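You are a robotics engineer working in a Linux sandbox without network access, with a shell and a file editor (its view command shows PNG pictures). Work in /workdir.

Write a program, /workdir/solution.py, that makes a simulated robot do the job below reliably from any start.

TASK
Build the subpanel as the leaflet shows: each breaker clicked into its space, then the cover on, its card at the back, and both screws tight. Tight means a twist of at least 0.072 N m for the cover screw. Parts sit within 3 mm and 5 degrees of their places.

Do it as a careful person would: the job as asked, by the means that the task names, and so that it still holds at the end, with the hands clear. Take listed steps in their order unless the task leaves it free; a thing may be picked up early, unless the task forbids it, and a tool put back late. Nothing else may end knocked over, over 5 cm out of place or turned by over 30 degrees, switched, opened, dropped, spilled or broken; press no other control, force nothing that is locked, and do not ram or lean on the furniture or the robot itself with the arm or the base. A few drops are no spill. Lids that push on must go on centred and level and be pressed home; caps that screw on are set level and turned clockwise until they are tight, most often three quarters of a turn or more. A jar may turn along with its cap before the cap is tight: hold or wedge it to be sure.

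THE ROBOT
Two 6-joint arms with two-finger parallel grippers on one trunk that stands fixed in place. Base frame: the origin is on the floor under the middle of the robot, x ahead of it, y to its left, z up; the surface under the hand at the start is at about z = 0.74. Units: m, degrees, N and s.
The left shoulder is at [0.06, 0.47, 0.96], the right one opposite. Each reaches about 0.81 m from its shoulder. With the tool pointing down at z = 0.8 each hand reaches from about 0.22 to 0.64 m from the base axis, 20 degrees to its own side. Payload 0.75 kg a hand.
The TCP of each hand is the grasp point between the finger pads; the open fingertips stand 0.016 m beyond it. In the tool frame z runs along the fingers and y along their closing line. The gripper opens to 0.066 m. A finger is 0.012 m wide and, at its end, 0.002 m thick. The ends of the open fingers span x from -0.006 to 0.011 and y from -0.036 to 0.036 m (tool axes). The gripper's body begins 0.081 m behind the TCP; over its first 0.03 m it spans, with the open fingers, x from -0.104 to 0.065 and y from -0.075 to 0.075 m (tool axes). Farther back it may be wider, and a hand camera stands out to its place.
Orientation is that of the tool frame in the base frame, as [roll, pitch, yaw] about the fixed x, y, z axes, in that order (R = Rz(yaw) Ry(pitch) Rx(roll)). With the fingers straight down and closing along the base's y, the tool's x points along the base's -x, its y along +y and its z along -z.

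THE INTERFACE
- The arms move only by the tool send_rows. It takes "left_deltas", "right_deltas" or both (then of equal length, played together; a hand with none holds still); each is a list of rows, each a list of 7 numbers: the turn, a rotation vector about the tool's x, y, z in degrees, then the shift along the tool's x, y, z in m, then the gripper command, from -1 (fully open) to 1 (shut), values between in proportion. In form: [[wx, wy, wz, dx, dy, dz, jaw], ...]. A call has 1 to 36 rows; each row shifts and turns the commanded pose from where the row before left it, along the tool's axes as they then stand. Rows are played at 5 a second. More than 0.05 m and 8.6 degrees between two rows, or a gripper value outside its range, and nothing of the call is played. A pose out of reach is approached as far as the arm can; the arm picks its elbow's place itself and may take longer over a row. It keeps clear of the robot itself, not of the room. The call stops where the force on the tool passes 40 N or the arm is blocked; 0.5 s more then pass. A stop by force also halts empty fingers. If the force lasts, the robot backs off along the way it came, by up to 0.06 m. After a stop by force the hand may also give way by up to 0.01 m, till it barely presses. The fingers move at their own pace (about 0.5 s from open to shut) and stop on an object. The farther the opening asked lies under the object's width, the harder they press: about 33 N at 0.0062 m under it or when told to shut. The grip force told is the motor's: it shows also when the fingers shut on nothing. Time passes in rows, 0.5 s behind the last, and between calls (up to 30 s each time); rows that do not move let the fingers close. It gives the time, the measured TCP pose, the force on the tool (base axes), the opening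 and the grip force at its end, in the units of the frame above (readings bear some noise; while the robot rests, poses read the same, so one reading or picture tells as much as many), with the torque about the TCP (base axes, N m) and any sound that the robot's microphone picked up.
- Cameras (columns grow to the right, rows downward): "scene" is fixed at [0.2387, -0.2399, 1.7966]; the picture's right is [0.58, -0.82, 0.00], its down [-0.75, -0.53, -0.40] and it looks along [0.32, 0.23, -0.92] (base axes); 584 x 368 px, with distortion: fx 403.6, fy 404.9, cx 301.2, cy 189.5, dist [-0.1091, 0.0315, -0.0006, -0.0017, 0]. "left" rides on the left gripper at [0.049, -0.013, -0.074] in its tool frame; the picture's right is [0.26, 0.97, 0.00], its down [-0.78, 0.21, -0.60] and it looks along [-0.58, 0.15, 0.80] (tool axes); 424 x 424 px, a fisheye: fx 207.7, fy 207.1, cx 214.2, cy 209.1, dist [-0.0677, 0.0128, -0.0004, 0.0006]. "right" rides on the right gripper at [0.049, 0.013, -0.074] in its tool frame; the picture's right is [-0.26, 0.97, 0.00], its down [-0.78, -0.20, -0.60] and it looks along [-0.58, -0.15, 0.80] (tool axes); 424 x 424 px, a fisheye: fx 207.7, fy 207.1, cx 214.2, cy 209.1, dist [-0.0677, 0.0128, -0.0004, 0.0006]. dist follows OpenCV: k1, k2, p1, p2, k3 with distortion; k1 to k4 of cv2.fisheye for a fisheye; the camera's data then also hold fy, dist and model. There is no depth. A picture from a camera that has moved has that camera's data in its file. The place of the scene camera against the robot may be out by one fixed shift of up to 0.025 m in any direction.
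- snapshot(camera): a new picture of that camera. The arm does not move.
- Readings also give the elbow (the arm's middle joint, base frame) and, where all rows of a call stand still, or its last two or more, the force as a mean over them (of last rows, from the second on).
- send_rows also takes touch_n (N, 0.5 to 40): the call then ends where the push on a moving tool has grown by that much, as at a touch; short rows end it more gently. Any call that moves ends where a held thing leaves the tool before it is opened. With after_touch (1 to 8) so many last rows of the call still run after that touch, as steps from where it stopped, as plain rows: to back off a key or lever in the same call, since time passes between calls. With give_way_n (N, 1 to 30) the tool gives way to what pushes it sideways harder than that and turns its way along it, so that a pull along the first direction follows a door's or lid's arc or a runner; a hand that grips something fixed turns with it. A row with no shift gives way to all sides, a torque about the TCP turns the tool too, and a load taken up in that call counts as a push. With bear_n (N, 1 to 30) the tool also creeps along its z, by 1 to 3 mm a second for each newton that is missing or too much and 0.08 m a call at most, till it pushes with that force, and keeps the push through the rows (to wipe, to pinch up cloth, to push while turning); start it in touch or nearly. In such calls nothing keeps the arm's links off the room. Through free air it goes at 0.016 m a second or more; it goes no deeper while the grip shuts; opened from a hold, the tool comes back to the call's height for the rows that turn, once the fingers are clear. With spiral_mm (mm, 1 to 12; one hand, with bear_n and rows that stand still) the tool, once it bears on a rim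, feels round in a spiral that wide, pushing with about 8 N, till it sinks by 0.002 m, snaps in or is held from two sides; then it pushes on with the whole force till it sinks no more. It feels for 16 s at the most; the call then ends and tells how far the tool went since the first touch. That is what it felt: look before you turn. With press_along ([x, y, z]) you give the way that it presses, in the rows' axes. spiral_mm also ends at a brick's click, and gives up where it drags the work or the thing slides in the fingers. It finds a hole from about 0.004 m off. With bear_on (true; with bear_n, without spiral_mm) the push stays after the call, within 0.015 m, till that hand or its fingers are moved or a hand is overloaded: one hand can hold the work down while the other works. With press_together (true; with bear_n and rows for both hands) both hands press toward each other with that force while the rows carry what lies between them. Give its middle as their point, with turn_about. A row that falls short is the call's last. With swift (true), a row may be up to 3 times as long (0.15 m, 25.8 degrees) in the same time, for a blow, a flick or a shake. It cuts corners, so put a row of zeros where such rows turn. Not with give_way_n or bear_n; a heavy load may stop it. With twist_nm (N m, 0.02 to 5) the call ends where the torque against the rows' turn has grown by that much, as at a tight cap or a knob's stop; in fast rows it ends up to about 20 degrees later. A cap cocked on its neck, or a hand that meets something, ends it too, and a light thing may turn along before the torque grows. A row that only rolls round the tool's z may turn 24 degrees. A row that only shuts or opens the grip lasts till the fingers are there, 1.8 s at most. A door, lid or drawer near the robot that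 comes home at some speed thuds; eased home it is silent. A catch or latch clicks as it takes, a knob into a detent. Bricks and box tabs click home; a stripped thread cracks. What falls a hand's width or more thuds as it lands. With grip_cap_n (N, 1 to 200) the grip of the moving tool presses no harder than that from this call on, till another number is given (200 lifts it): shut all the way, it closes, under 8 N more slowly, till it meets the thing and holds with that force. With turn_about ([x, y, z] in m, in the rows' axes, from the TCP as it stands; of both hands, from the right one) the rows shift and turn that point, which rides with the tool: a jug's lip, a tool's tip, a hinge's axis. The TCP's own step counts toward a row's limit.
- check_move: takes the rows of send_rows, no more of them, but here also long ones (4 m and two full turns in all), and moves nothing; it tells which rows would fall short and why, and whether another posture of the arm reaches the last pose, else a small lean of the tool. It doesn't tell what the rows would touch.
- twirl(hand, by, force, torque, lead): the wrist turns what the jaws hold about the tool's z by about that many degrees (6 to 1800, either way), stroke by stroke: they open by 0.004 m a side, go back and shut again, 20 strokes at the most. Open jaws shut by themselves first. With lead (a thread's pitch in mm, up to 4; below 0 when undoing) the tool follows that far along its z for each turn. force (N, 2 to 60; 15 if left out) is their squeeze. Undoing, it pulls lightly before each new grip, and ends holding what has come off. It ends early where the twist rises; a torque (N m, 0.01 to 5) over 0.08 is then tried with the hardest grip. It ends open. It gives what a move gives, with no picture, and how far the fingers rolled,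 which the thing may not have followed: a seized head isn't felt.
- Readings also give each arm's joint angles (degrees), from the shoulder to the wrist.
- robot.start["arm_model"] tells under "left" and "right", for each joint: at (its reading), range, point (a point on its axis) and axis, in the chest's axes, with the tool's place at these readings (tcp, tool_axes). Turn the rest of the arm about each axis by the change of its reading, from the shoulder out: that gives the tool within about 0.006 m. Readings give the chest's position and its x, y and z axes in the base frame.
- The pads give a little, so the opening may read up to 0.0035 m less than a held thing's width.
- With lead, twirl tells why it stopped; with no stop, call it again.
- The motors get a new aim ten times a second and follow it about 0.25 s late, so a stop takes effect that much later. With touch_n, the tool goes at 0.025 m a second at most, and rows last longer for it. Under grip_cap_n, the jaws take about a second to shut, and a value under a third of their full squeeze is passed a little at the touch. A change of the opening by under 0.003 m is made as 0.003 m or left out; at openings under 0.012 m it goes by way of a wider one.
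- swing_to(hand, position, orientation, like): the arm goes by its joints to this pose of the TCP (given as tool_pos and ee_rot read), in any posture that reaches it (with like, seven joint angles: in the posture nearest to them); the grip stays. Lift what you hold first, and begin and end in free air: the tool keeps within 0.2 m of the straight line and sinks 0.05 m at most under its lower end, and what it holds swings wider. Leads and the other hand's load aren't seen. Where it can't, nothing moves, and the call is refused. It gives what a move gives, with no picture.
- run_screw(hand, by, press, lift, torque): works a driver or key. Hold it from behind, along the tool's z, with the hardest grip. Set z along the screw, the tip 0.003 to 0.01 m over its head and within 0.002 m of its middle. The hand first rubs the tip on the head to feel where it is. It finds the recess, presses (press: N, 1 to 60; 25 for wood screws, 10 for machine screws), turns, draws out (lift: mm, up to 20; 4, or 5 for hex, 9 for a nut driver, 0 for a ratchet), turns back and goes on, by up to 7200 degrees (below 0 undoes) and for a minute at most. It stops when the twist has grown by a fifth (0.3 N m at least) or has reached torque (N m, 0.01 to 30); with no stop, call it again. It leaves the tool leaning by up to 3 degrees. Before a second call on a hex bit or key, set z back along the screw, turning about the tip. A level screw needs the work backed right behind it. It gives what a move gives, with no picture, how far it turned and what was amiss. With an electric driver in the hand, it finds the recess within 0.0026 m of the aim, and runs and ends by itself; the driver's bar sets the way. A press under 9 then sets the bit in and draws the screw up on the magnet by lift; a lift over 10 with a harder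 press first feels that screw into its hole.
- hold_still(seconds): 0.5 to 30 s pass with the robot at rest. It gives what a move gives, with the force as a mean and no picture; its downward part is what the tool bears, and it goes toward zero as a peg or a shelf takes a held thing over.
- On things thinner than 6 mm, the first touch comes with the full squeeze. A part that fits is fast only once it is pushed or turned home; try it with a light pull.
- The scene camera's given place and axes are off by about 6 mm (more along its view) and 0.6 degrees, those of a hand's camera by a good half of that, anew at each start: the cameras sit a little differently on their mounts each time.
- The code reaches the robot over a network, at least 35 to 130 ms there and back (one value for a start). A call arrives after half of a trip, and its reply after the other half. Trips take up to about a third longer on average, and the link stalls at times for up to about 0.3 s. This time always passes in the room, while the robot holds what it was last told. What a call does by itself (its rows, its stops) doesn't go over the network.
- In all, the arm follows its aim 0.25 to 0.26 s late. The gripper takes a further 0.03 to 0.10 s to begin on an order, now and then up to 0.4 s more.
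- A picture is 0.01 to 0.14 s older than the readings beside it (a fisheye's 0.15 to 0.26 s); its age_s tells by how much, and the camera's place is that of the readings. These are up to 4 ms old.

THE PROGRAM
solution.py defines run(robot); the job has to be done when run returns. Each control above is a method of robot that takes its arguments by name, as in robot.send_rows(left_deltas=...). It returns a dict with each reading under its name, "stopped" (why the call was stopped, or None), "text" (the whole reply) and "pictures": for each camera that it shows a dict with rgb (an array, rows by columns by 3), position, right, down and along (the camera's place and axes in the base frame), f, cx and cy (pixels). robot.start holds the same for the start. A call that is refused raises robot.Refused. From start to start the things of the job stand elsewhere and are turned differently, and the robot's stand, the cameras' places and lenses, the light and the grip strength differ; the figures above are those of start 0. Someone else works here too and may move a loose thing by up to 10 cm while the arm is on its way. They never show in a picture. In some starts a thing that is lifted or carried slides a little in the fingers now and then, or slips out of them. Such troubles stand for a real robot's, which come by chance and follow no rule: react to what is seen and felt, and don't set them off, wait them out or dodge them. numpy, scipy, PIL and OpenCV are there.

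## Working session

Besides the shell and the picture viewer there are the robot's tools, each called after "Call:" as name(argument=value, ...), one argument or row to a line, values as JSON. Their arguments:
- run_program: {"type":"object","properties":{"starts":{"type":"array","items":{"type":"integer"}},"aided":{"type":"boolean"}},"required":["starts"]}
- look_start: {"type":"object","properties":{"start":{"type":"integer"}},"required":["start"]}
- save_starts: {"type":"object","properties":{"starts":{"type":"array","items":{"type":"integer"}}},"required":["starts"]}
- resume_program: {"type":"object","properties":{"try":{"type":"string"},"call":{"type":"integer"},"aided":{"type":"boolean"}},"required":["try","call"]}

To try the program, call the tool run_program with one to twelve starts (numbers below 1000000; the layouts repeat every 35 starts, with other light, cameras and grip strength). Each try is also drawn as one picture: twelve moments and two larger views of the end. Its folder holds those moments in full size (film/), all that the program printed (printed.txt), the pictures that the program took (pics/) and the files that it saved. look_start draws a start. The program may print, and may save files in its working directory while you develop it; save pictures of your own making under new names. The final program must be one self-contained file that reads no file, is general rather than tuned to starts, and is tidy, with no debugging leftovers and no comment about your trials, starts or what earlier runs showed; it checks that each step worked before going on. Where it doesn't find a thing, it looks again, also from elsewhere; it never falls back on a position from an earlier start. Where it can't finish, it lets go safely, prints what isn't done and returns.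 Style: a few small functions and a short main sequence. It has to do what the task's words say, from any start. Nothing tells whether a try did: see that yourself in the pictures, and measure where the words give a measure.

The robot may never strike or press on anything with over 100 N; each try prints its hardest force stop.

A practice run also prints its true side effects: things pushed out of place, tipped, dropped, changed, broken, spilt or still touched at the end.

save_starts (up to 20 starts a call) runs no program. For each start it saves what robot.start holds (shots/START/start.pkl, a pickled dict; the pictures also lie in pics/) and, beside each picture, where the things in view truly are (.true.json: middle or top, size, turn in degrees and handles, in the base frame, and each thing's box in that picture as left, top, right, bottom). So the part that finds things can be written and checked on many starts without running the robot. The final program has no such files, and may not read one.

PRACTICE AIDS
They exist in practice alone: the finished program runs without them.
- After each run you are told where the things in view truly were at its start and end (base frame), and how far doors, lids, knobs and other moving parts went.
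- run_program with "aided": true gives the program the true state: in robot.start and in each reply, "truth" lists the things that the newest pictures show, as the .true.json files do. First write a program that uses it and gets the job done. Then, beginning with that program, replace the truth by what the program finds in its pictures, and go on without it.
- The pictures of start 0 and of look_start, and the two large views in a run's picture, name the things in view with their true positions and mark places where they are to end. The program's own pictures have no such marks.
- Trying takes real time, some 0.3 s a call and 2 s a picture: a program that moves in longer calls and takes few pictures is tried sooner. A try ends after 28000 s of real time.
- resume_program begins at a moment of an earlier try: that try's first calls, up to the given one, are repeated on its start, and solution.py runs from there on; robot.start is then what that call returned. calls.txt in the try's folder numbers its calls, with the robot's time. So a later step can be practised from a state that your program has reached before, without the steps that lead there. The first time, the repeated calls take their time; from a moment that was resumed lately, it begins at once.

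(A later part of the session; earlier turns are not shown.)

```bash
cd /workdir; ls; wc -l src/*.py
```

```text
S.py
__pycache__
build.py
dev.py
dims.py
dv.py
errfit.py
errfit2.py
ex.py
gt.py
layouts.py
lg.sh
lib.py
log.txt
mont.py
pics
plan_all.sh
runs
sd.py
sfm.py
shots
solution.py
src
start0
survey_only.py
sv.py
t1.py
t2.py
t_cal.py
t_conf.py
t_find.py
t_lag.py
t_plan.py
t_why.py
top.py
up.py
v
vw.py
zv.py
  177 src/a_geom.py
  153 src/b_arm.py
  113 src/c_calib.py
  149 src/d_shapes.py
   83 src/e_fit.py
  182 src/f_find.py
  170 src/g_plan.py
  198 src/h_act.py
  162 src/i_arrange.py
   67 src/j_breakers.py
    7 src/z_dev.py
 1461 total
```

```bash
cd /workdir; cat src/a_geom.py src/b_arm.py
```

```text
import collections
import contextlib
import functools
import itertools

import cv2
import numpy as np
from scipy.spatial import ConvexHull
from scipy.spatial.transform import Rotation

inv, norm = np.linalg.inv, np.linalg.norm
X, Y, Z = np.eye(3)
BENCH = 0.74
HANDS = ("left", "right")


# ---------------------------------------------------------------- frames

def rot(axis, degrees):
    x, y, z = axis
    c, s = np.cos(np.radians(degrees)), np.sin(np.radians(degrees))
    cross = np.array([[0, -z, y], [z, 0, -x], [-y, x, 0]])
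    return np.eye(3) + s * cross + (1 - c) * cross @ cross


def turn(vector):
    """The rotation for a rotation vector in degrees."""
    angle = norm(vector)
    return rot(np.asarray(vector) / angle, angle) if angle > 1e-9 else np.eye(3)


def rotvec(R):
    return Rotation.from_matrix(R[:3, :3]).as_rotvec(degrees=True)


def frame(R=np.eye(3), p=(0, 0, 0)):
    M = np.eye(4)
    M[:3, :3], M[:3, 3] = R, p
    return M


def shift(x, y, z):
    return frame(p=(x, y, z))


def apply(M, points):
    return np.asarray(points) @ M[:3, :3].T + M[:3, 3]


def unit(v):
    return v / norm(v, axis=-1, keepdims=True)


def wrap(degrees):
    return (degrees + 180) % 360 - 180


def heading(v):
    return np.degrees(np.arctan2(v[1], v[0]))


def gap(A, B):
    """Shift (m) and turn (degrees) that take frame A to frame B, in base axes."""
    return np.r_[B[:3, 3] - A[:3, 3], rotvec(B[:3, :3] @ A[:3, :3].T)]


def nudged(M, step):
    return frame(turn(step[3:]) @ M[:3, :3], M[:3, 3] + step[:3])


# ---------------------------------------------------------------- arm kinematics

SHOULDER = {"left": np.array([0.06, 0.47, 0.96]), "right": np.array([0.06, -0.47, 0.96])}
UPPER, FORE, WRIST = np.array([0.0595, 0, 0.3]), 0.3, 0.1997
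DOWN = np.diag([-1.0, 1.0, -1.0])


def links(hand, q):
    """Elbow, wrist and tool frame for six joint angles."""
    R = rot(Z, q[0]) @ rot(Y, q[1])
    elbow = SHOULDER[hand] + R @ UPPER
    R = R @ rot(Y, q[2])
    wrist = elbow + FORE * R[:, 2]
    R = R @ rot(Z, q[3]) @ rot(Y, q[4]) @ rot(Z, q[5])
    return elbow, wrist, frame(R, wrist + WRIST * R[:, 2])


def forward(hand, q):
    return links(hand, q)[2]


def stretch(hand, M):
    return norm(M[:3, 3] - WRIST * M[:3, 2] - SHOULDER[hand])


def inverse(hand, M):
    """Joint angles for a tool frame, elbow up and wrist bent downward."""
    w = M[:3, 3] - WRIST * M[:3, 2] - SHOULDER[hand]
    upper, offset = norm(UPPER), np.arctan2(UPPER[0], UPPER[2])
    bend = np.arccos(np.clip((w @ w - upper ** 2 - FORE ** 2) / (2 * upper * FORE), -1, 1))
    lift = np.arctan2(norm(w[:2]), w[2]) - np.arctan2(FORE * np.sin(bend), upper + FORE * np.cos(bend))
    q = np.array([heading(w), np.degrees(lift - offset), np.degrees(bend + offset)])
    R = (rot(Z, q[0]) @ rot(Y, q[1] + q[2])).T @ M[:3, :3]
    return np.r_[q, heading(R[:, 2]), np.degrees(np.arccos(np.clip(R[2, 2], -1, 1))),
                 heading([-R[2, 0], R[2, 1]])]


def pointing(hand, p, lean=0, side=0, roll=0):
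    """A tool frame at p that points down, leaning away from the shoulder and sideways."""
    away = heading(np.asarray(p) - SHOULDER[hand])
    return frame(rot(Z, away) @ rot(Y, -lean) @ rot(X, side) @ DOWN @ rot(Z, roll), p)


# ---------------------------------------------------------------- pictures

class View:
    """A hand camera's picture with the camera's frame (x right, y down, z along the view)."""

    def __init__(self, picture, hand, q, opening):
        self.rgb, self.hand, self.q, self.opening = picture["rgb"], hand, q, opening
        self.focal = np.array([picture["f"], picture["fy"]])
        self.centre = np.array([picture["cx"], picture["cy"]])
        self.dist = picture["dist"]
        self.camera = self.tool = None

    def tones(self):
        """The picture's tones, balanced so that its wood looks as usual."""
        wood = self.rgb[wooden(self.rgb)]
        usual = wood[wood.sum(1) >= np.median(wood.sum(1))] if len(wood) > 2000 else [PAINTS["wood"]]
        return tone(self.rgb * (PAINTS["wood"] / np.median(usual, axis=0)))

    def clear(self):
        """Where the picture shows the room and not the hand."""
        rays = self.rays(np.stack(np.meshgrid(*[np.arange(1.5, n, 4) for n in self.rgb.shape[1::-1]]), -1))
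        clear = trace(self, rays.reshape(-1, 3), [])[1].reshape(rays.shape[:2]) != HIDDEN
        return cv2.resize(cv2.erode(clear.astype(np.uint8), np.ones((3, 3))), self.rgb.shape[1::-1])

    def bent(self, angle):
        k, a2 = self.dist, angle * angle
        return 1 + a2 * (k[0] + a2 * (k[1] + a2 * (k[2] + a2 * k[3])))

    def pixels(self, points):
        c = (points - self.camera[:3, 3]) @ self.camera[:3, :3]
        r = np.hypot(c[..., 0], c[..., 1]) + 1e-12
        angle = np.arctan2(r, c[..., 2])
        scale = angle * self.bent(np.minimum(angle, 1.5)) / r
        return c[..., :2] * scale[..., None] * self.focal + self.centre

    def rays(self, pixels):
        xy = (pixels - self.centre) / self.focal
        r = angle = norm(xy, axis=-1, keepdims=True) + 1e-12
        for _ in range(8):
            angle = r / self.bent(angle)
        return np.concatenate([xy / r * np.sin(angle), np.cos(angle)], -1) @ self.camera[:3, :3].T

    def on_plane(self, pixels, height):
        d = self.rays(pixels)
        return self.camera[:3, 3] + d * (height - self.camera[2, 3]) / np.minimum(d[..., 2:], -1e-3)


def camera_frame(picture):
    axes = np.array([picture["right"], picture["down"], picture["along"]]).T
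    return frame(Rotation.from_matrix(axes).as_matrix(), picture["position"])


def sample(image, pixels, method=cv2.INTER_LINEAR):
    uv = np.asarray(pixels, np.float32)
    values = cv2.remap(image, uv.reshape(-1, uv.shape[-2] if uv.ndim > 2 else 1, 2), None, method)
    return values.reshape(uv.shape[:-1] + image.shape[2:])


def grid(x0, x1, y0, y1, cell, height=BENCH):
    x, y = np.meshgrid(np.arange(x0, x1, cell), np.arange(y0, y1, cell), indexing="ij")
    return np.stack([x, y, np.full_like(x, height)], -1)



# ---------------------------------------------------------------- arm control

OPEN = 0.066
POSE_WEIGHT = np.array([1000, 1000, 700, 0.5, 0.5, 0.6])
JOINT_SETS = np.array(list(itertools.product((0.0, 1.0), repeat=6)))[1:]
COMPLIANCE = np.array([0.3, 0.16, 0.14, 1.0, 1.0, 1.0])
JOINT_JUMP = np.array([0.06, 0.12, 0.14, 0.17, 0.25, 0.2])


def read_pose(reply, hand):
    angles = Rotation.from_euler("xyz", reply[hand + "_ee_rot"], degrees=True)
    return frame(angles.as_matrix(), reply[hand + "_tool_pos"])


def read_joints(reply, hand):
    return inverse(hand, read_pose(reply, hand))


def lag(hand, q, side, load):
    """How far a joint's command has to lead it, against gravity and friction, when it turns to that side."""
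    elbow, wrist, tool = links(hand, q)
    out = rot(Z, q[0])[:, 0]
    masses = np.array([0.3 * SHOULDER[hand] + 0.7 * elbow, 0.45 * elbow + 0.55 * wrist,
                       wrist + 0.075 * tool[:3, 2]]) @ out
    shoulder = np.array([7.5, 7.5, 7.5 + 2 * load]) @ (masses - SHOULDER[hand] @ out)
    forearm = 7.5 * np.sum(masses[1:] - elbow @ out)
    sag = np.array([0, -0.18 * shoulder, -0.12 * forearm, 0, 0, 0])
    return sag + side * np.array([0.2, 0.54 + 0.085 * abs(shoulder), 0.48, 0.26, 0.28, 0.24])


def between(A, B, step=0.01, degrees=3):
    """Frames on the straight way from A to B."""
    way = gap(A, B)
    count = int(max(norm(way[:3]) / step, norm(way[3:]) / degrees)) + 1
    return [nudged(A, way * k / count) for k in range(1, count + 1)]


class Arm:
    """One arm: `tool` is its true tool frame, `q` its joints as read and `command` what its motors were told."""

    def __init__(self, robot, hand):
        self.robot, self.hand, self.jaw, self.load, self.snaps, self.holding = robot, hand, -1.0, 0.0, 0, None
        self.mount = inv(read_pose(robot.start, hand)) @ camera_frame(robot.start["pictures"][hand])
        self.error, self.bias, self.side = np.zeros(12), np.zeros(6), np.ones(6)
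        self.read(robot.start)
        self.command, self.unsure, self.parked = self.q, True, False

    def read(self, reply):
        self.reply = reply
        self.snaps += "snap" in reply["text"]
        self.q = read_joints(reply, self.hand)
        self.opening = reply[self.hand + "_width"]
        self.force = np.array(reply[self.hand + "_contact_force"])

    @property
    def tool(self):
        return forward(self.hand, self.q + self.error[:6])

    def joints_for(self, M):
        return inverse(self.hand, M) - self.error[:6]

    def sync(self):
        """Sets the command outright, after a call that has changed it by an unknown amount."""
        self.command, self.unsure = self.q + lag(self.hand, self.q, self.side, self.load) + self.bias, False
        M = forward(self.hand, self.command)
        angles = Rotation.from_matrix(M[:3, :3]).as_euler("xyz", degrees=True)
        mirror = [-1, 1, 1, 1, -1, 1, -1] if self.hand == "left" else 1
        self.read(self.robot.swing_to(hand=self.hand, position=M[:3, 3].tolist(), orientation=angles.tolist(),
                                      like=(np.insert(self.command, 2, 0) * mirror).tolist()))

    def send(self, commands, **options):
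        """Plays joint commands as rows; False if the call was stopped."""
        rows, last = [], forward(self.hand, self.command)
        for q in commands:
            for M in between(last, forward(self.hand, q), 0.048, 8.4):
                step, last = inv(last) @ M, M
                rows.append((np.r_[rotvec(step), step[:3, 3], self.jaw].tolist(), M))
        for first in range(0, len(rows), 36):
            steps, frames = zip(*rows[first:first + 36])
            self.read(self.robot.send_rows(**{self.hand + "_deltas": list(steps)}, **options))
            self.command = inverse(self.hand, frames[-1])
            if self.reply["stopped"] or "out of reach" in self.reply["text"]:
                self.command = self.q + lag(self.hand, self.q, self.side, self.load) + self.bias
                self.unsure = True
                return False
        return True

    def follow(self, path, extra=0.0, free=True, **options):
        """Takes the joints along a path. In free air it also learns what is left of their lag."""
        commands, at, run = [self.command], self.q.copy(), np.zeros(6)
        for q in path:
            moving = abs(q - at) > 0.04
            side = np.where(moving, np.sign(q - at), self.side)
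            run = run * (side == self.side) + moving * abs(q - at)
            at, self.side = np.where(moving, q, at), side
            commands.append(np.where(moving, q + lag(self.hand, q, side, self.load) + self.bias + extra, commands[-1]))
        done = self.send(commands[1:] + commands[-1:] * 2, **options)
        if done and free:
            self.bias += np.where(run > 0.5, 0.25, 0) * np.clip(at - self.q, -0.6, 0.6)
        return done

    def line(self, M, step=0.01, **options):
        return self.follow([self.joints_for(F) for F in between(self.tool, M, step, 300 * step)], **options)

    def jacobian(self):
        """The tool's shift (m) and turn for a degree of each joint."""
        return np.array([gap(self.tool, forward(self.hand, self.q + self.error[:6] + d)) for d in np.eye(6) * 0.01]).T * 100

    def press(self, path, force):
        """Aims at tool frames one after the other while it leans on with a force."""
        torque, commands, last = np.degrees(force @ self.jacobian()[:3]), [], self.q
        for M in path:
            q = self.joints_for(M)
            side = np.where(abs(q - last) > 0.1, np.sign(q - last), np.clip(torque, -1, 1))
            commands.append(q + lag(self.hand, q, side, self.load) + self.bias + COMPLIANCE * torque)
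            last = q
        return self.send(commands + commands[-1:] * 2)

    def settle(self, M, within=0.8, tries=8):
        """Brings the tool to within so many mm of a frame, turning as few of the sticky joints as will do."""
        extra = np.zeros(6)
        for _ in range(tries):
            miss = gap(self.tool, M) * POSE_WEIGHT
            if norm(miss[:2]) < within and abs(miss[2]) < 1.5 * within and norm(miss[3:]) < 0.8:
                break
            J = self.jacobian() * POSE_WEIGHT[:, None]
            steps = np.linalg.pinv(J * JOINT_SETS[:, None, :]) @ miss
            cost = ((steps @ J.T - miss) ** 2).sum(1) + JOINT_SETS @ (JOINT_JUMP * norm(J, axis=0)) ** 2
            goal = self.q + steps[cost.argmin()]
            self.follow([goal], extra, free=False)
            extra += 0.6 * (goal - self.q) * JOINT_SETS[cost.argmin()]
        return norm(gap(self.tool, M)[:3]) * 1000

    def grip(self, opening, **options):
        self.jaw = 1 - 2 * opening / OPEN
        self.send([self.command] * 2, **options)
        return self.opening

    def picture(self):
        return self.robot.snapshot(camera=self.hand)["pictures"][self.hand]

    def view(self, picture):
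        view = View(picture, self.hand, inverse(self.hand, camera_frame(picture) @ inv(self.mount)), self.opening)
        posed(view, self.mount, self.error)
        return view

    def rest(self):
        self.send([self.command] * 3)

    def look(self):
        return self.view(self.picture())
```

```bash
cd /workdir; cat src/c_calib.py src/d_shapes.py src/e_fit.py
```

```text
# ---------------------------------------------------------------- calibration on the bench's grain

AREA = (0.22, 0.90, -0.72, 0.62)


def wooden(rgb):
    r, g, b = np.moveaxis(cv2.GaussianBlur(rgb, (0, 0), 1.0).astype(np.float32) + 1, -1, 0)
    return (r > 1.2 * b) & (g > 1.1 * b) & (r < 1.6 * g) & (r > 35)


def grain(view, cell):
    """The bench as this view shows it from above: fine contrast, and where that is bare wood."""
    points = grid(*AREA, cell).astype(np.float32)
    uv = view.pixels(points)
    rgb = sample(view.rgb, uv, cv2.INTER_CUBIC)
    away = points - view.camera[:3, 3]
    near = np.hypot(away[..., 0], away[..., 1]) < -1.5 * away[..., 2]
    wood = cv2.morphologyEx(wooden(rgb).astype(np.uint8), cv2.MORPH_CLOSE, np.ones((5, 5)))
    wood &= near & (norm(uv - view.centre, axis=-1) < 203)
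    wood = cv2.erode(wood, np.ones((7, 7))).astype(np.float32)
    grey = np.log(rgb.sum(-1, dtype=np.float32) + 20)
    smooth = cv2.GaussianBlur(grey * wood, (0, 0), 4) / (cv2.GaussianBlur(wood, (0, 0), 4) + 1e-3)
    return (cv2.GaussianBlur(grey, (0, 0), 0.8) - smooth) * wood, wood


def matched_patches(first, second, reach, step, half=18):
    """Yields a patch's cell in the first map, its cell in the second and the match's weight."""
    edge = half + reach
    both = cv2.blur(first[1] * second[1], (2 * half, 2 * half))
    for i, j in np.argwhere(both[edge:-edge:step, edge:-edge:step] > 0.8) * step + edge:
        score = cv2.matchTemplate(second[0][i - edge:i + edge + 1, j - edge:j + edge + 1],
                                  first[0][i - half:i + half + 1, j - half:j + half + 1],
                                  cv2.TM_CCORR_NORMED)
        a, b = np.unravel_index(score.argmax(), score.shape)
        if score[a, b] < 0.6 or min(a, b) == 0 or max(a, b) == 2 * reach:
            continue
        n = score[a - 1:a + 2, b - 1:b + 2].astype(float)
        mixed = (n[0, 2] + n[2, 0] - n[2, 2] - n[0, 0]) / 4
        bend = np.array([[2 * n[1, 1] - n[2, 1] - n[0, 1], mixed], [mixed, 2 * n[1, 1] - n[1, 2] - n[1, 0]]])
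        sharp, axes = np.linalg.eigh(bend)
        if sharp[0] > 1e-4:
            fine = np.linalg.solve(bend, [n[2, 1] - n[0, 1], n[1, 2] - n[1, 0]]) / 2
            if norm(fine) < 2:
                yield (i, j), fine + (i + a - reach, j + b - reach), (axes * np.sqrt(sharp / 0.1)).T


def grain_matches(views, cell, reach, step):
    """Pairs of rays, in their cameras' axes, that meet on the bench."""
    maps = [grain(view, cell) for view in views]
    found = []
    for i, j in itertools.combinations(range(len(views)), 2):
        for a, b, weight in matched_patches(maps[i], maps[j], reach, step):
            ends = [np.array([AREA[0] + u * cell, AREA[2] + v * cell, BENCH]) for u, v in (a, b)]
            found.append((i, j, apply(inv(views[i].camera), ends[0]), apply(inv(views[j].camera), ends[1]),
                          weight / cell))
    return [np.array(column) for column in zip(*found)]


def bench_hits(cameras, rays):
    """Where rays meet the bench, and how that moves with a camera's shift and turn."""
    d = np.einsum("nij,nj->ni", cameras[:, :3, :3], rays)
    v = d * ((BENCH - cameras[:, 2, 3]) / d[:, 2])[:, None]
    slide = np.eye(3) - d[:, :, None] / d[:, 2, None, None] * Z
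    swing = np.radians(np.cross(np.eye(3), v[:, None, :]).transpose(0, 2, 1))
    return (cameras[:, :3, 3] + v)[:, :2], np.concatenate([slide, slide @ swing], 2)[:, :2]


def posed(view, mount, error):
    """Sets a view's frames from six joint offsets and the mount's shift and turn."""
    view.tool = forward(view.hand, view.q + error[:6])
    view.camera = view.tool @ nudged(mount, error[6:])
    return view.camera


def fit_errors(views, mounts, errors, matches, spread):
    """Refines both arms' errors; each view may also stray a little on its own."""
    first, second, rays1, rays2, weight = matches
    count = 24 + 6 * len(views)
    expected = np.r_[np.tile([3.0] * 6 + [0.003] * 3 + [0.4] * 3, 2),
                     np.tile([0.0003] * 3 + [0.08] * 3, len(views))]
    x = np.r_[errors["left"], errors["right"], np.zeros(count - 24)]
    for tolerance in spread * np.array([10, 7, 5, 3, 2, 1.5, 1, 1, 1]):
        cameras, chain = [], np.zeros((len(views), 6, count))
        for n, view in enumerate(views):
            at = 12 * HANDS.index(view.hand)
            camera = posed(view, mounts[view.hand], x[at:at + 12])
            for k, step in enumerate(np.eye(12) * 1e-4):
                chain[n, :, at + k] = gap(camera, posed(view, mounts[view.hand], x[at:at + 12] + step)) * 1e4
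            chain[n, :, 24 + 6 * n:30 + 6 * n] = np.eye(6)
            cameras.append(nudged(camera, x[24 + 6 * n:30 + 6 * n]))
        cameras = np.array(cameras)
        (p1, move1), (p2, move2) = bench_hits(cameras[first], rays1), bench_hits(cameras[second], rays2)
        miss = np.einsum("nij,nj->ni", weight, p1 - p2)
        trust = 1 / (1 + (miss ** 2).sum(1) / tolerance ** 2) / tolerance
        J = (weight @ (move1 @ chain[first] - move2 @ chain[second]) * trust[:, None, None]).reshape(-1, count)
        x -= np.linalg.solve(J.T @ J + np.diag(expected ** -2.0),
                             J.T @ (miss * trust[:, None]).ravel() + x / expected ** 2)
    errors.update(left=x[:12], right=x[12:24])
    agreeing = norm(miss, axis=1) < 2 * spread
    return np.bincount(np.r_[first[agreeing], second[agreeing]], minlength=len(views))


def calibrate(views, mounts, errors):
    """Finds the joint offsets and camera mounts; returns each view's count of agreeing matches."""
    for cell, reach, step, spread in ((0.002, 24, 16, 1), (0.002, 8, 16, 0.5), (0.00125, 4, 24, 0.4)):
        for view in views:
            posed(view, mounts[view.hand], errors[view.hand])
        support = fit_errors(views, mounts, errors, grain_matches(views, cell, reach, step), spread)
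    for view in views:
        posed(view, mounts[view.hand], errors[view.hand])
    return support



# ---------------------------------------------------------------- shapes (sizes in mm; x to the back, y to the left)

PAINTS = {"wood": (190, 160, 110), "dark": (59, 57, 52), "white": (207, 200, 174), "steel": (145, 146, 137),
          "floor": (70, 65, 55), "black": (27, 24, 21), "metal": (105, 100, 90), "copper": (110, 65, 35),
          "orange": (209, 122, 63), "red": (170, 62, 54), "blue": (62, 95, 145), "yellow": (175, 132, 40),
          "green": (54, 109, 61), "pine": (200, 155, 95)}
PAINT = {name: number for number, name in enumerate(PAINTS)}
HIDDEN = len(PAINTS)
MURKY = [PAINT["dark"], PAINT["floor"], PAINT["black"]]


def block(paint, x, y, z):
    """A box; each extent is a pair of limits or a half size."""
    return paint, list(itertools.product(*[(-e, e) if np.isscalar(e) else e for e in (x, y, z)]))


def rod(paint, radii, heights, y=0):
    angles = np.radians(np.arange(0, 360, 30))
    return paint, [(r * np.cos(a), y + r * np.sin(a), z) for a in angles for r, z in np.broadcast(radii, heights)]


class Solid:
    """A union of convex parts, with points along their edges."""

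    def __init__(self, parts, spacing=3):
        self.parts, planes, points, tangents = parts, [], [], []
        for _, corners in parts:
            hull = ConvexHull(np.array(corners) / 1000)
            planes.append(np.unique(hull.equations.round(6) + 0.0, axis=0))
            for facet, (others, ends) in enumerate(zip(hull.neighbors, hull.simplices)):
                for k, other in enumerate(others):
                    if other > facet and hull.equations[facet, :3] @ hull.equations[other, :3] < 0.999:
                        a, b = hull.points[np.delete(ends, k)]
                        count = max(1, round(1000 * norm(b - a) / spacing))
                        points.append(a + (b - a) * (np.arange(count)[:, None] + 0.5) / count)
                        tangents.append(np.tile(unit(b - a), (count, 1)))
        self.planes = np.vstack(planes)
        self.starts = np.cumsum([0] + [len(p) for p in planes[:-1]])
        self.paints = np.array([PAINT.get(paint, HIDDEN) for paint, _ in parts])
        self.corners = np.vstack([corners for _, corners in parts]) / 1000
        self.middle = (self.corners.min(0) + self.corners.max(0)) / 2
        self.half = self.corners.max(0) - self.middle
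        self.radius = norm(self.corners - self.middle, axis=1).max()
        outside = self.distance(np.vstack(points)) > -1e-4
        self.points, self.tangents = np.vstack(points)[outside], np.vstack(tangents)[outside]
        mix = np.random.default_rng(0).dirichlet
        self.inner = np.vstack([mix(np.full(len(corners), 2 / len(corners)), 40) @ corners for _, corners in parts]) / 1000
        self.shell = np.vstack([self.corners, self.points[::max(1, round(12 / spacing))]])

    def distance(self, points):
        heights = points @ self.planes[:, :3].T + self.planes[:, 3]
        return np.maximum.reduceat(heights, self.starts, axis=1).min(1)

    def cast(self, origins, rays):
        """How far each ray goes till it hits, and the paint there."""
        speed = rays @ self.planes[:, :3].T + 1e-12
        t = -(origins @ self.planes[:, :3].T + self.planes[:, 3]) / speed
        enter = np.maximum.reduceat(np.where(speed < 0, t, 0), self.starts, axis=1)
        leave = np.minimum.reduceat(np.where(speed > 0, t, np.inf), self.starts, axis=1)
        enter[enter >= leave] = np.inf
        return enter.min(1), self.paints[enter.argmin(1)]


def breaker_solid(colour):
    w = 25 if colour == "green" else 12.3
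    return Solid([block("dark", 35.5, w - 2, (0, 14)), block("dark", 37.1, w, (14, 58.5)),
                  block("dark", 21.5, w - 0.2, (58.5, 70.6)), block("white", 20.6, w + 0.2, (23.5, 48.8)),
                  block(colour, (-16.7, -3.6), w - 3.5, (70.6, 81)), block(colour, (23.1, 36.7), w - 1.6, (57, 58.8))])


BOSS, RIM, SHEET = 122, 74, 11.5
SPACES = 25.4 * (3.5 - np.arange(8))
BOX = Solid([block("floor", 79, 134, (0, 3)), block("black", 40.3, 104, (3, 18.5))]
            + [block("steel", (77.2 * s, 79.7 * s), 134.5, (0, RIM)) for s in (1, -1)]
            + [block("steel", 79.7, (132 * s, 134.5 * s), (0, RIM)) for s in (1, -1)]
            + [rod("steel", 10.2, (RIM - 3, RIM), y=BOSS * s) for s in (1, -1)]
            + [rod("dark", 2, (RIM - 3, RIM + 0.1), y=BOSS * s) for s in (1, -1)]
            + [block("copper", (15.3, 30.2), (y - 2.3, y + 2.3), (17, 24)) for y in SPACES], 4)
COVER = Solid([block("steel", (23 * s, 83.2 * s), 138.4, (9.6, SHEET)) for s in (1, -1)]
              + [block("steel", 24, (102.2 * s, 138.4 * s), (9.6, SHEET)) for s in (1, -1)]
              + [block("steel", (81.5 * s, 83.2 * s), 138.4, (0, 9.6)) for s in (1, -1)]
              + [block("steel", 83.2, (136.7 * s, 138.4 * s), (0, 9.6)) for s in (1, -1)]
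              + [block("white", (29.9, 66.3), 102.2, (10, SHEET + 0.2)),
                 block("orange", (-66.3, -36.8), (-110, -50.4), (10, SHEET + 0.2)),
                 block("dark", (-54.9, -44.3), 21, (SHEET, 31.5))]
              + [block("dark", 3, (BOSS * s - 3, BOSS * s + 3), (10, SHEET + 0.1)) for s in (1, -1)], 4)
SCREW = Solid([rod("metal", 2, (0, 18.5)), rod("metal", 4.3, (18.5, 22))], 1)
HOLDER = Solid([block("pine", 19, 40, (0, 19))] + [rod("dark", 2, (15, 19.1), y=20 * s) for s in (1, -1)])
DRIVER = Solid([rod("metal", 2.8, (-102, -11)), rod("orange", (8, 12.5, 11.5), (-11, -3, 14)),
                rod("dark", (11.5, 15, 15.7), (14, 38, 83)), rod("orange", (15.7, 15.5, 10), (83, 95, 102))], 5)
LEAFLET = Solid([("white", [(x, y, z) for x, z in ((0, 0), (0, 3), (190, 265), (193, 0)) for y in (-210, 210)])], 10)
STAND = Solid([block("stand", (-100, 185), 700, (700, 850))], 40)
COLOURS = ("green", "red", "blue", "yellow")
SOLIDS = {"box": BOX, "cover": COVER, "driver": DRIVER, "leaflet": LEAFLET,
          **{colour: breaker_solid(colour) for colour in COLOURS}}


def finger_parts(opening, grown=0.0):
    sections = ((16.5 + grown, 6, 2), (-50, 30, 24), (-75, 30, 24))
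    return [("hand", [(3 + a * (half + grown), s * (opening / 2 + b), z) for z, half, thick in sections
                      for a in (1, -1) for b in (-grown, thick + grown)]) for s in (1, -1)]


@functools.lru_cache(None)
def fingers(opening):
    """What the fingers may hide, in the tool frame."""
    return Solid(finger_parts(opening, 1.5), 20)


@functools.lru_cache(None)
def hand_solid(opening):
    """The fingers as they are and the rest of the hand with 5 mm to spare, in the tool frame."""
    housing = [(x, y, z) for x, z in ((-110, -112), (-99, -87), (-70, -83), (-35, -90), (-35, -130), (-82, -142))
               for y in (-27, 27)]
    return Solid(finger_parts(opening) + [block("hand", (-40, 38), 80, (-130, -72)), ("hand", housing),
                                          block("hand", (30, 70), 32, (-115, -70)),
                                          block("hand", 42, 42, (-240, -130))], 9)


class Thing:
    def __init__(self, name, solid, pose):
        self.name, self.solid, self.pose = name, solid, pose

    @property
    def middle(self):
        return apply(self.pose, self.solid.middle)

    @property
    def lowest(self):
        return (self.solid.corners @ self.pose[2, :3]).min() + self.pose[2, 3]

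    def at(self, pose):
        return Thing(self.name, self.solid, pose)

    def room(self, others, enough=0.03):
        """The least distance to any of the others, up to `enough`."""
        for other in others:
            if norm(self.middle - other.middle) < self.solid.radius + other.solid.radius + enough:
                for a, b in ((self, other), (other, self)):
                    points = apply(inv(b.pose) @ a.pose, a.solid.shell)
                    points = points[(abs(points - b.solid.middle) < b.solid.half + enough).all(1)]
                    enough = min(enough, b.solid.distance(points).min()) if len(points) else enough
        return enough


def hand_at(M, opening):
    return Thing("hand", hand_solid(round(opening * 1000)), M)


# ---------------------------------------------------------------- fitting shapes to pictures

TONE = np.array([[1 / 3, 1 / 3, 1 / 3], [2, 0, -2], [-1, 2, -1]], np.float32).T
ON_BENCH = np.array([0.02, 0.02, 0.0004, 0.3, 0.3, 20])
IN_HAND = np.array([0.004, 0.0008, 0.004, 1, 8, 1])


def tone(rgb):
    """Log brightness and two log colour contrasts."""
    return np.log(np.asarray(rgb, np.float32) + 20) @ TONE


TONES = tone(list(PAINTS.values()) + [(0, 0, 0)])


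def trace(view, rays, things):
    """Depth, paint and owner (-1: the bench) of what these rays of a view should meet."""
    eye = view.camera[:3, 3]
    depth = (BENCH - eye[2]) / np.minimum(rays[:, 2], -1e-3)
    x, y, _ = (eye + rays * depth[:, None]).T
    paint = np.where((x > 0.18) & (x < 1.1) & (y > -0.85) & (y < 0.75), PAINT["wood"], HIDDEN)
    owner = np.full(len(rays), -1)
    for number, thing in enumerate(things + [Thing("hand", fingers(round(view.opening * 1000)), view.tool)]):
        near = np.flatnonzero(norm(np.cross(rays, thing.middle - eye), axis=1) < thing.solid.radius)
        if len(near):
            t, hit = thing.solid.cast(apply(inv(thing.pose), eye), rays[near] @ thing.pose[:3, :3])
            first = t < depth[near]
            depth[near[first]], paint[near[first]], owner[near[first]] = t[first], hit[first], number
    paint[(rays @ view.camera[:3, 2] < 0.53) | (rays @ view.tool[:3, 2] < 0.25)] = HIDDEN
    return depth, paint, owner


def outline(thing, view, others):
    """The thing's edge points where the paint changes in this view: points, normals in the picture, contrasts."""
    points, tangents = apply(thing.pose, thing.solid.points), thing.solid.tangents @ thing.pose[:3, :3].T
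    away = points - view.camera[:3, 3]
    across = np.cross(unit(away), tangents)
    (d1, p1, o1), (d2, p2, o2) = (trace(view, unit(away + s * unit(across)), [thing] + others) for s in (1e-4, -1e-4))
    keep = (p1 != p2) & (np.maximum(p1, p2) < HIDDEN) & (abs(np.minimum(d1, d2) - norm(away, axis=1)) < 0.002)
    keep &= ((o1 == 0) | (o2 == 0)) & (norm(across, axis=1) > 0.3) & ~(np.isin(p1, MURKY) & np.isin(p2, MURKY))
    uv = view.pixels(points[keep])
    along = unit(view.pixels(points[keep] + 1e-4 * tangents[keep]) - uv)
    side = view.pixels(points[keep] + 1e-4 * across[keep]) - uv
    return points[keep], unit(side - along * (side * along).sum(1, keepdims=True)), (TONES[p1] - TONES[p2])[keep]


def edge_strength(view, uv, normals, contrasts, offsets):
    """How much of the expected contrast shows at each offset along each normal."""
    steps = np.arange(offsets[0] - 3, offsets[-1] + 3.1, 0.5)
    profile = sample(view.tones, uv[:, None] + steps[:, None] * normals[:, None])
    profile = np.einsum("nkc,nc->nk", profile, contrasts) / ((contrasts ** 2).sum(1, keepdims=True) + 0.05)
    kernel = (steps[:, None] - offsets) * np.exp(-(steps[:, None] - offsets) ** 2 / 2)
    return np.clip(profile @ (2.6 * kernel / abs(kernel).sum(0)), 0, 1.5)


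def refine(thing, views, others=(), loose=ON_BENCH, about=None, reach=(10, 4, 3)):
    """Moves a thing's pose till its edges lie on those in the views; gives the share of them that was found."""
    about = shift(*thing.middle) if about is None else about
    start, x, found = inv(about) @ thing.pose, np.zeros(6), np.zeros(1)
    others = [other for other in others if other is not thing]
    for pixels in reach:
        offsets, strength, J = np.arange(-pixels, pixels + 0.1, 0.5), [], []
        for view in views:
            points, normals, contrasts = outline(thing, view, others)
            if len(points) > 3:
                uv, own = view.pixels(points), apply(inv(thing.pose), points)
                strength.append(edge_strength(view, uv, normals, contrasts, offsets))
                moved = [view.pixels(apply(about @ nudged(np.eye(4), x + d) @ start, own)) for d in np.eye(6) * 1e-4]
                J.append(((moved - uv) * normals).sum(2).T * 1e4)
        if not J:
            return 0.0
        strength, J, dx = np.vstack(strength) ** 2, np.vstack(J), np.zeros(6)
        for width in np.geomspace(pixels / 2, 1, 14):
            belief = strength * np.exp(-((offsets - (J @ dx)[:, None]) / width) ** 2 / 2)
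            found = belief.sum(1) / (belief.sum(1) + 0.4)
            weighted = J.T * found * min(1, 60 / len(J)) / width ** 2 * 4
            dx = np.linalg.solve(weighted @ J + np.diag(loose ** -2.0),
                                 weighted @ (belief @ offsets / (belief.sum(1) + 1e-9)) - x / loose ** 2)
        x = x + dx
        thing.pose = about @ nudged(np.eye(4), x) @ start
    return found.mean()
```

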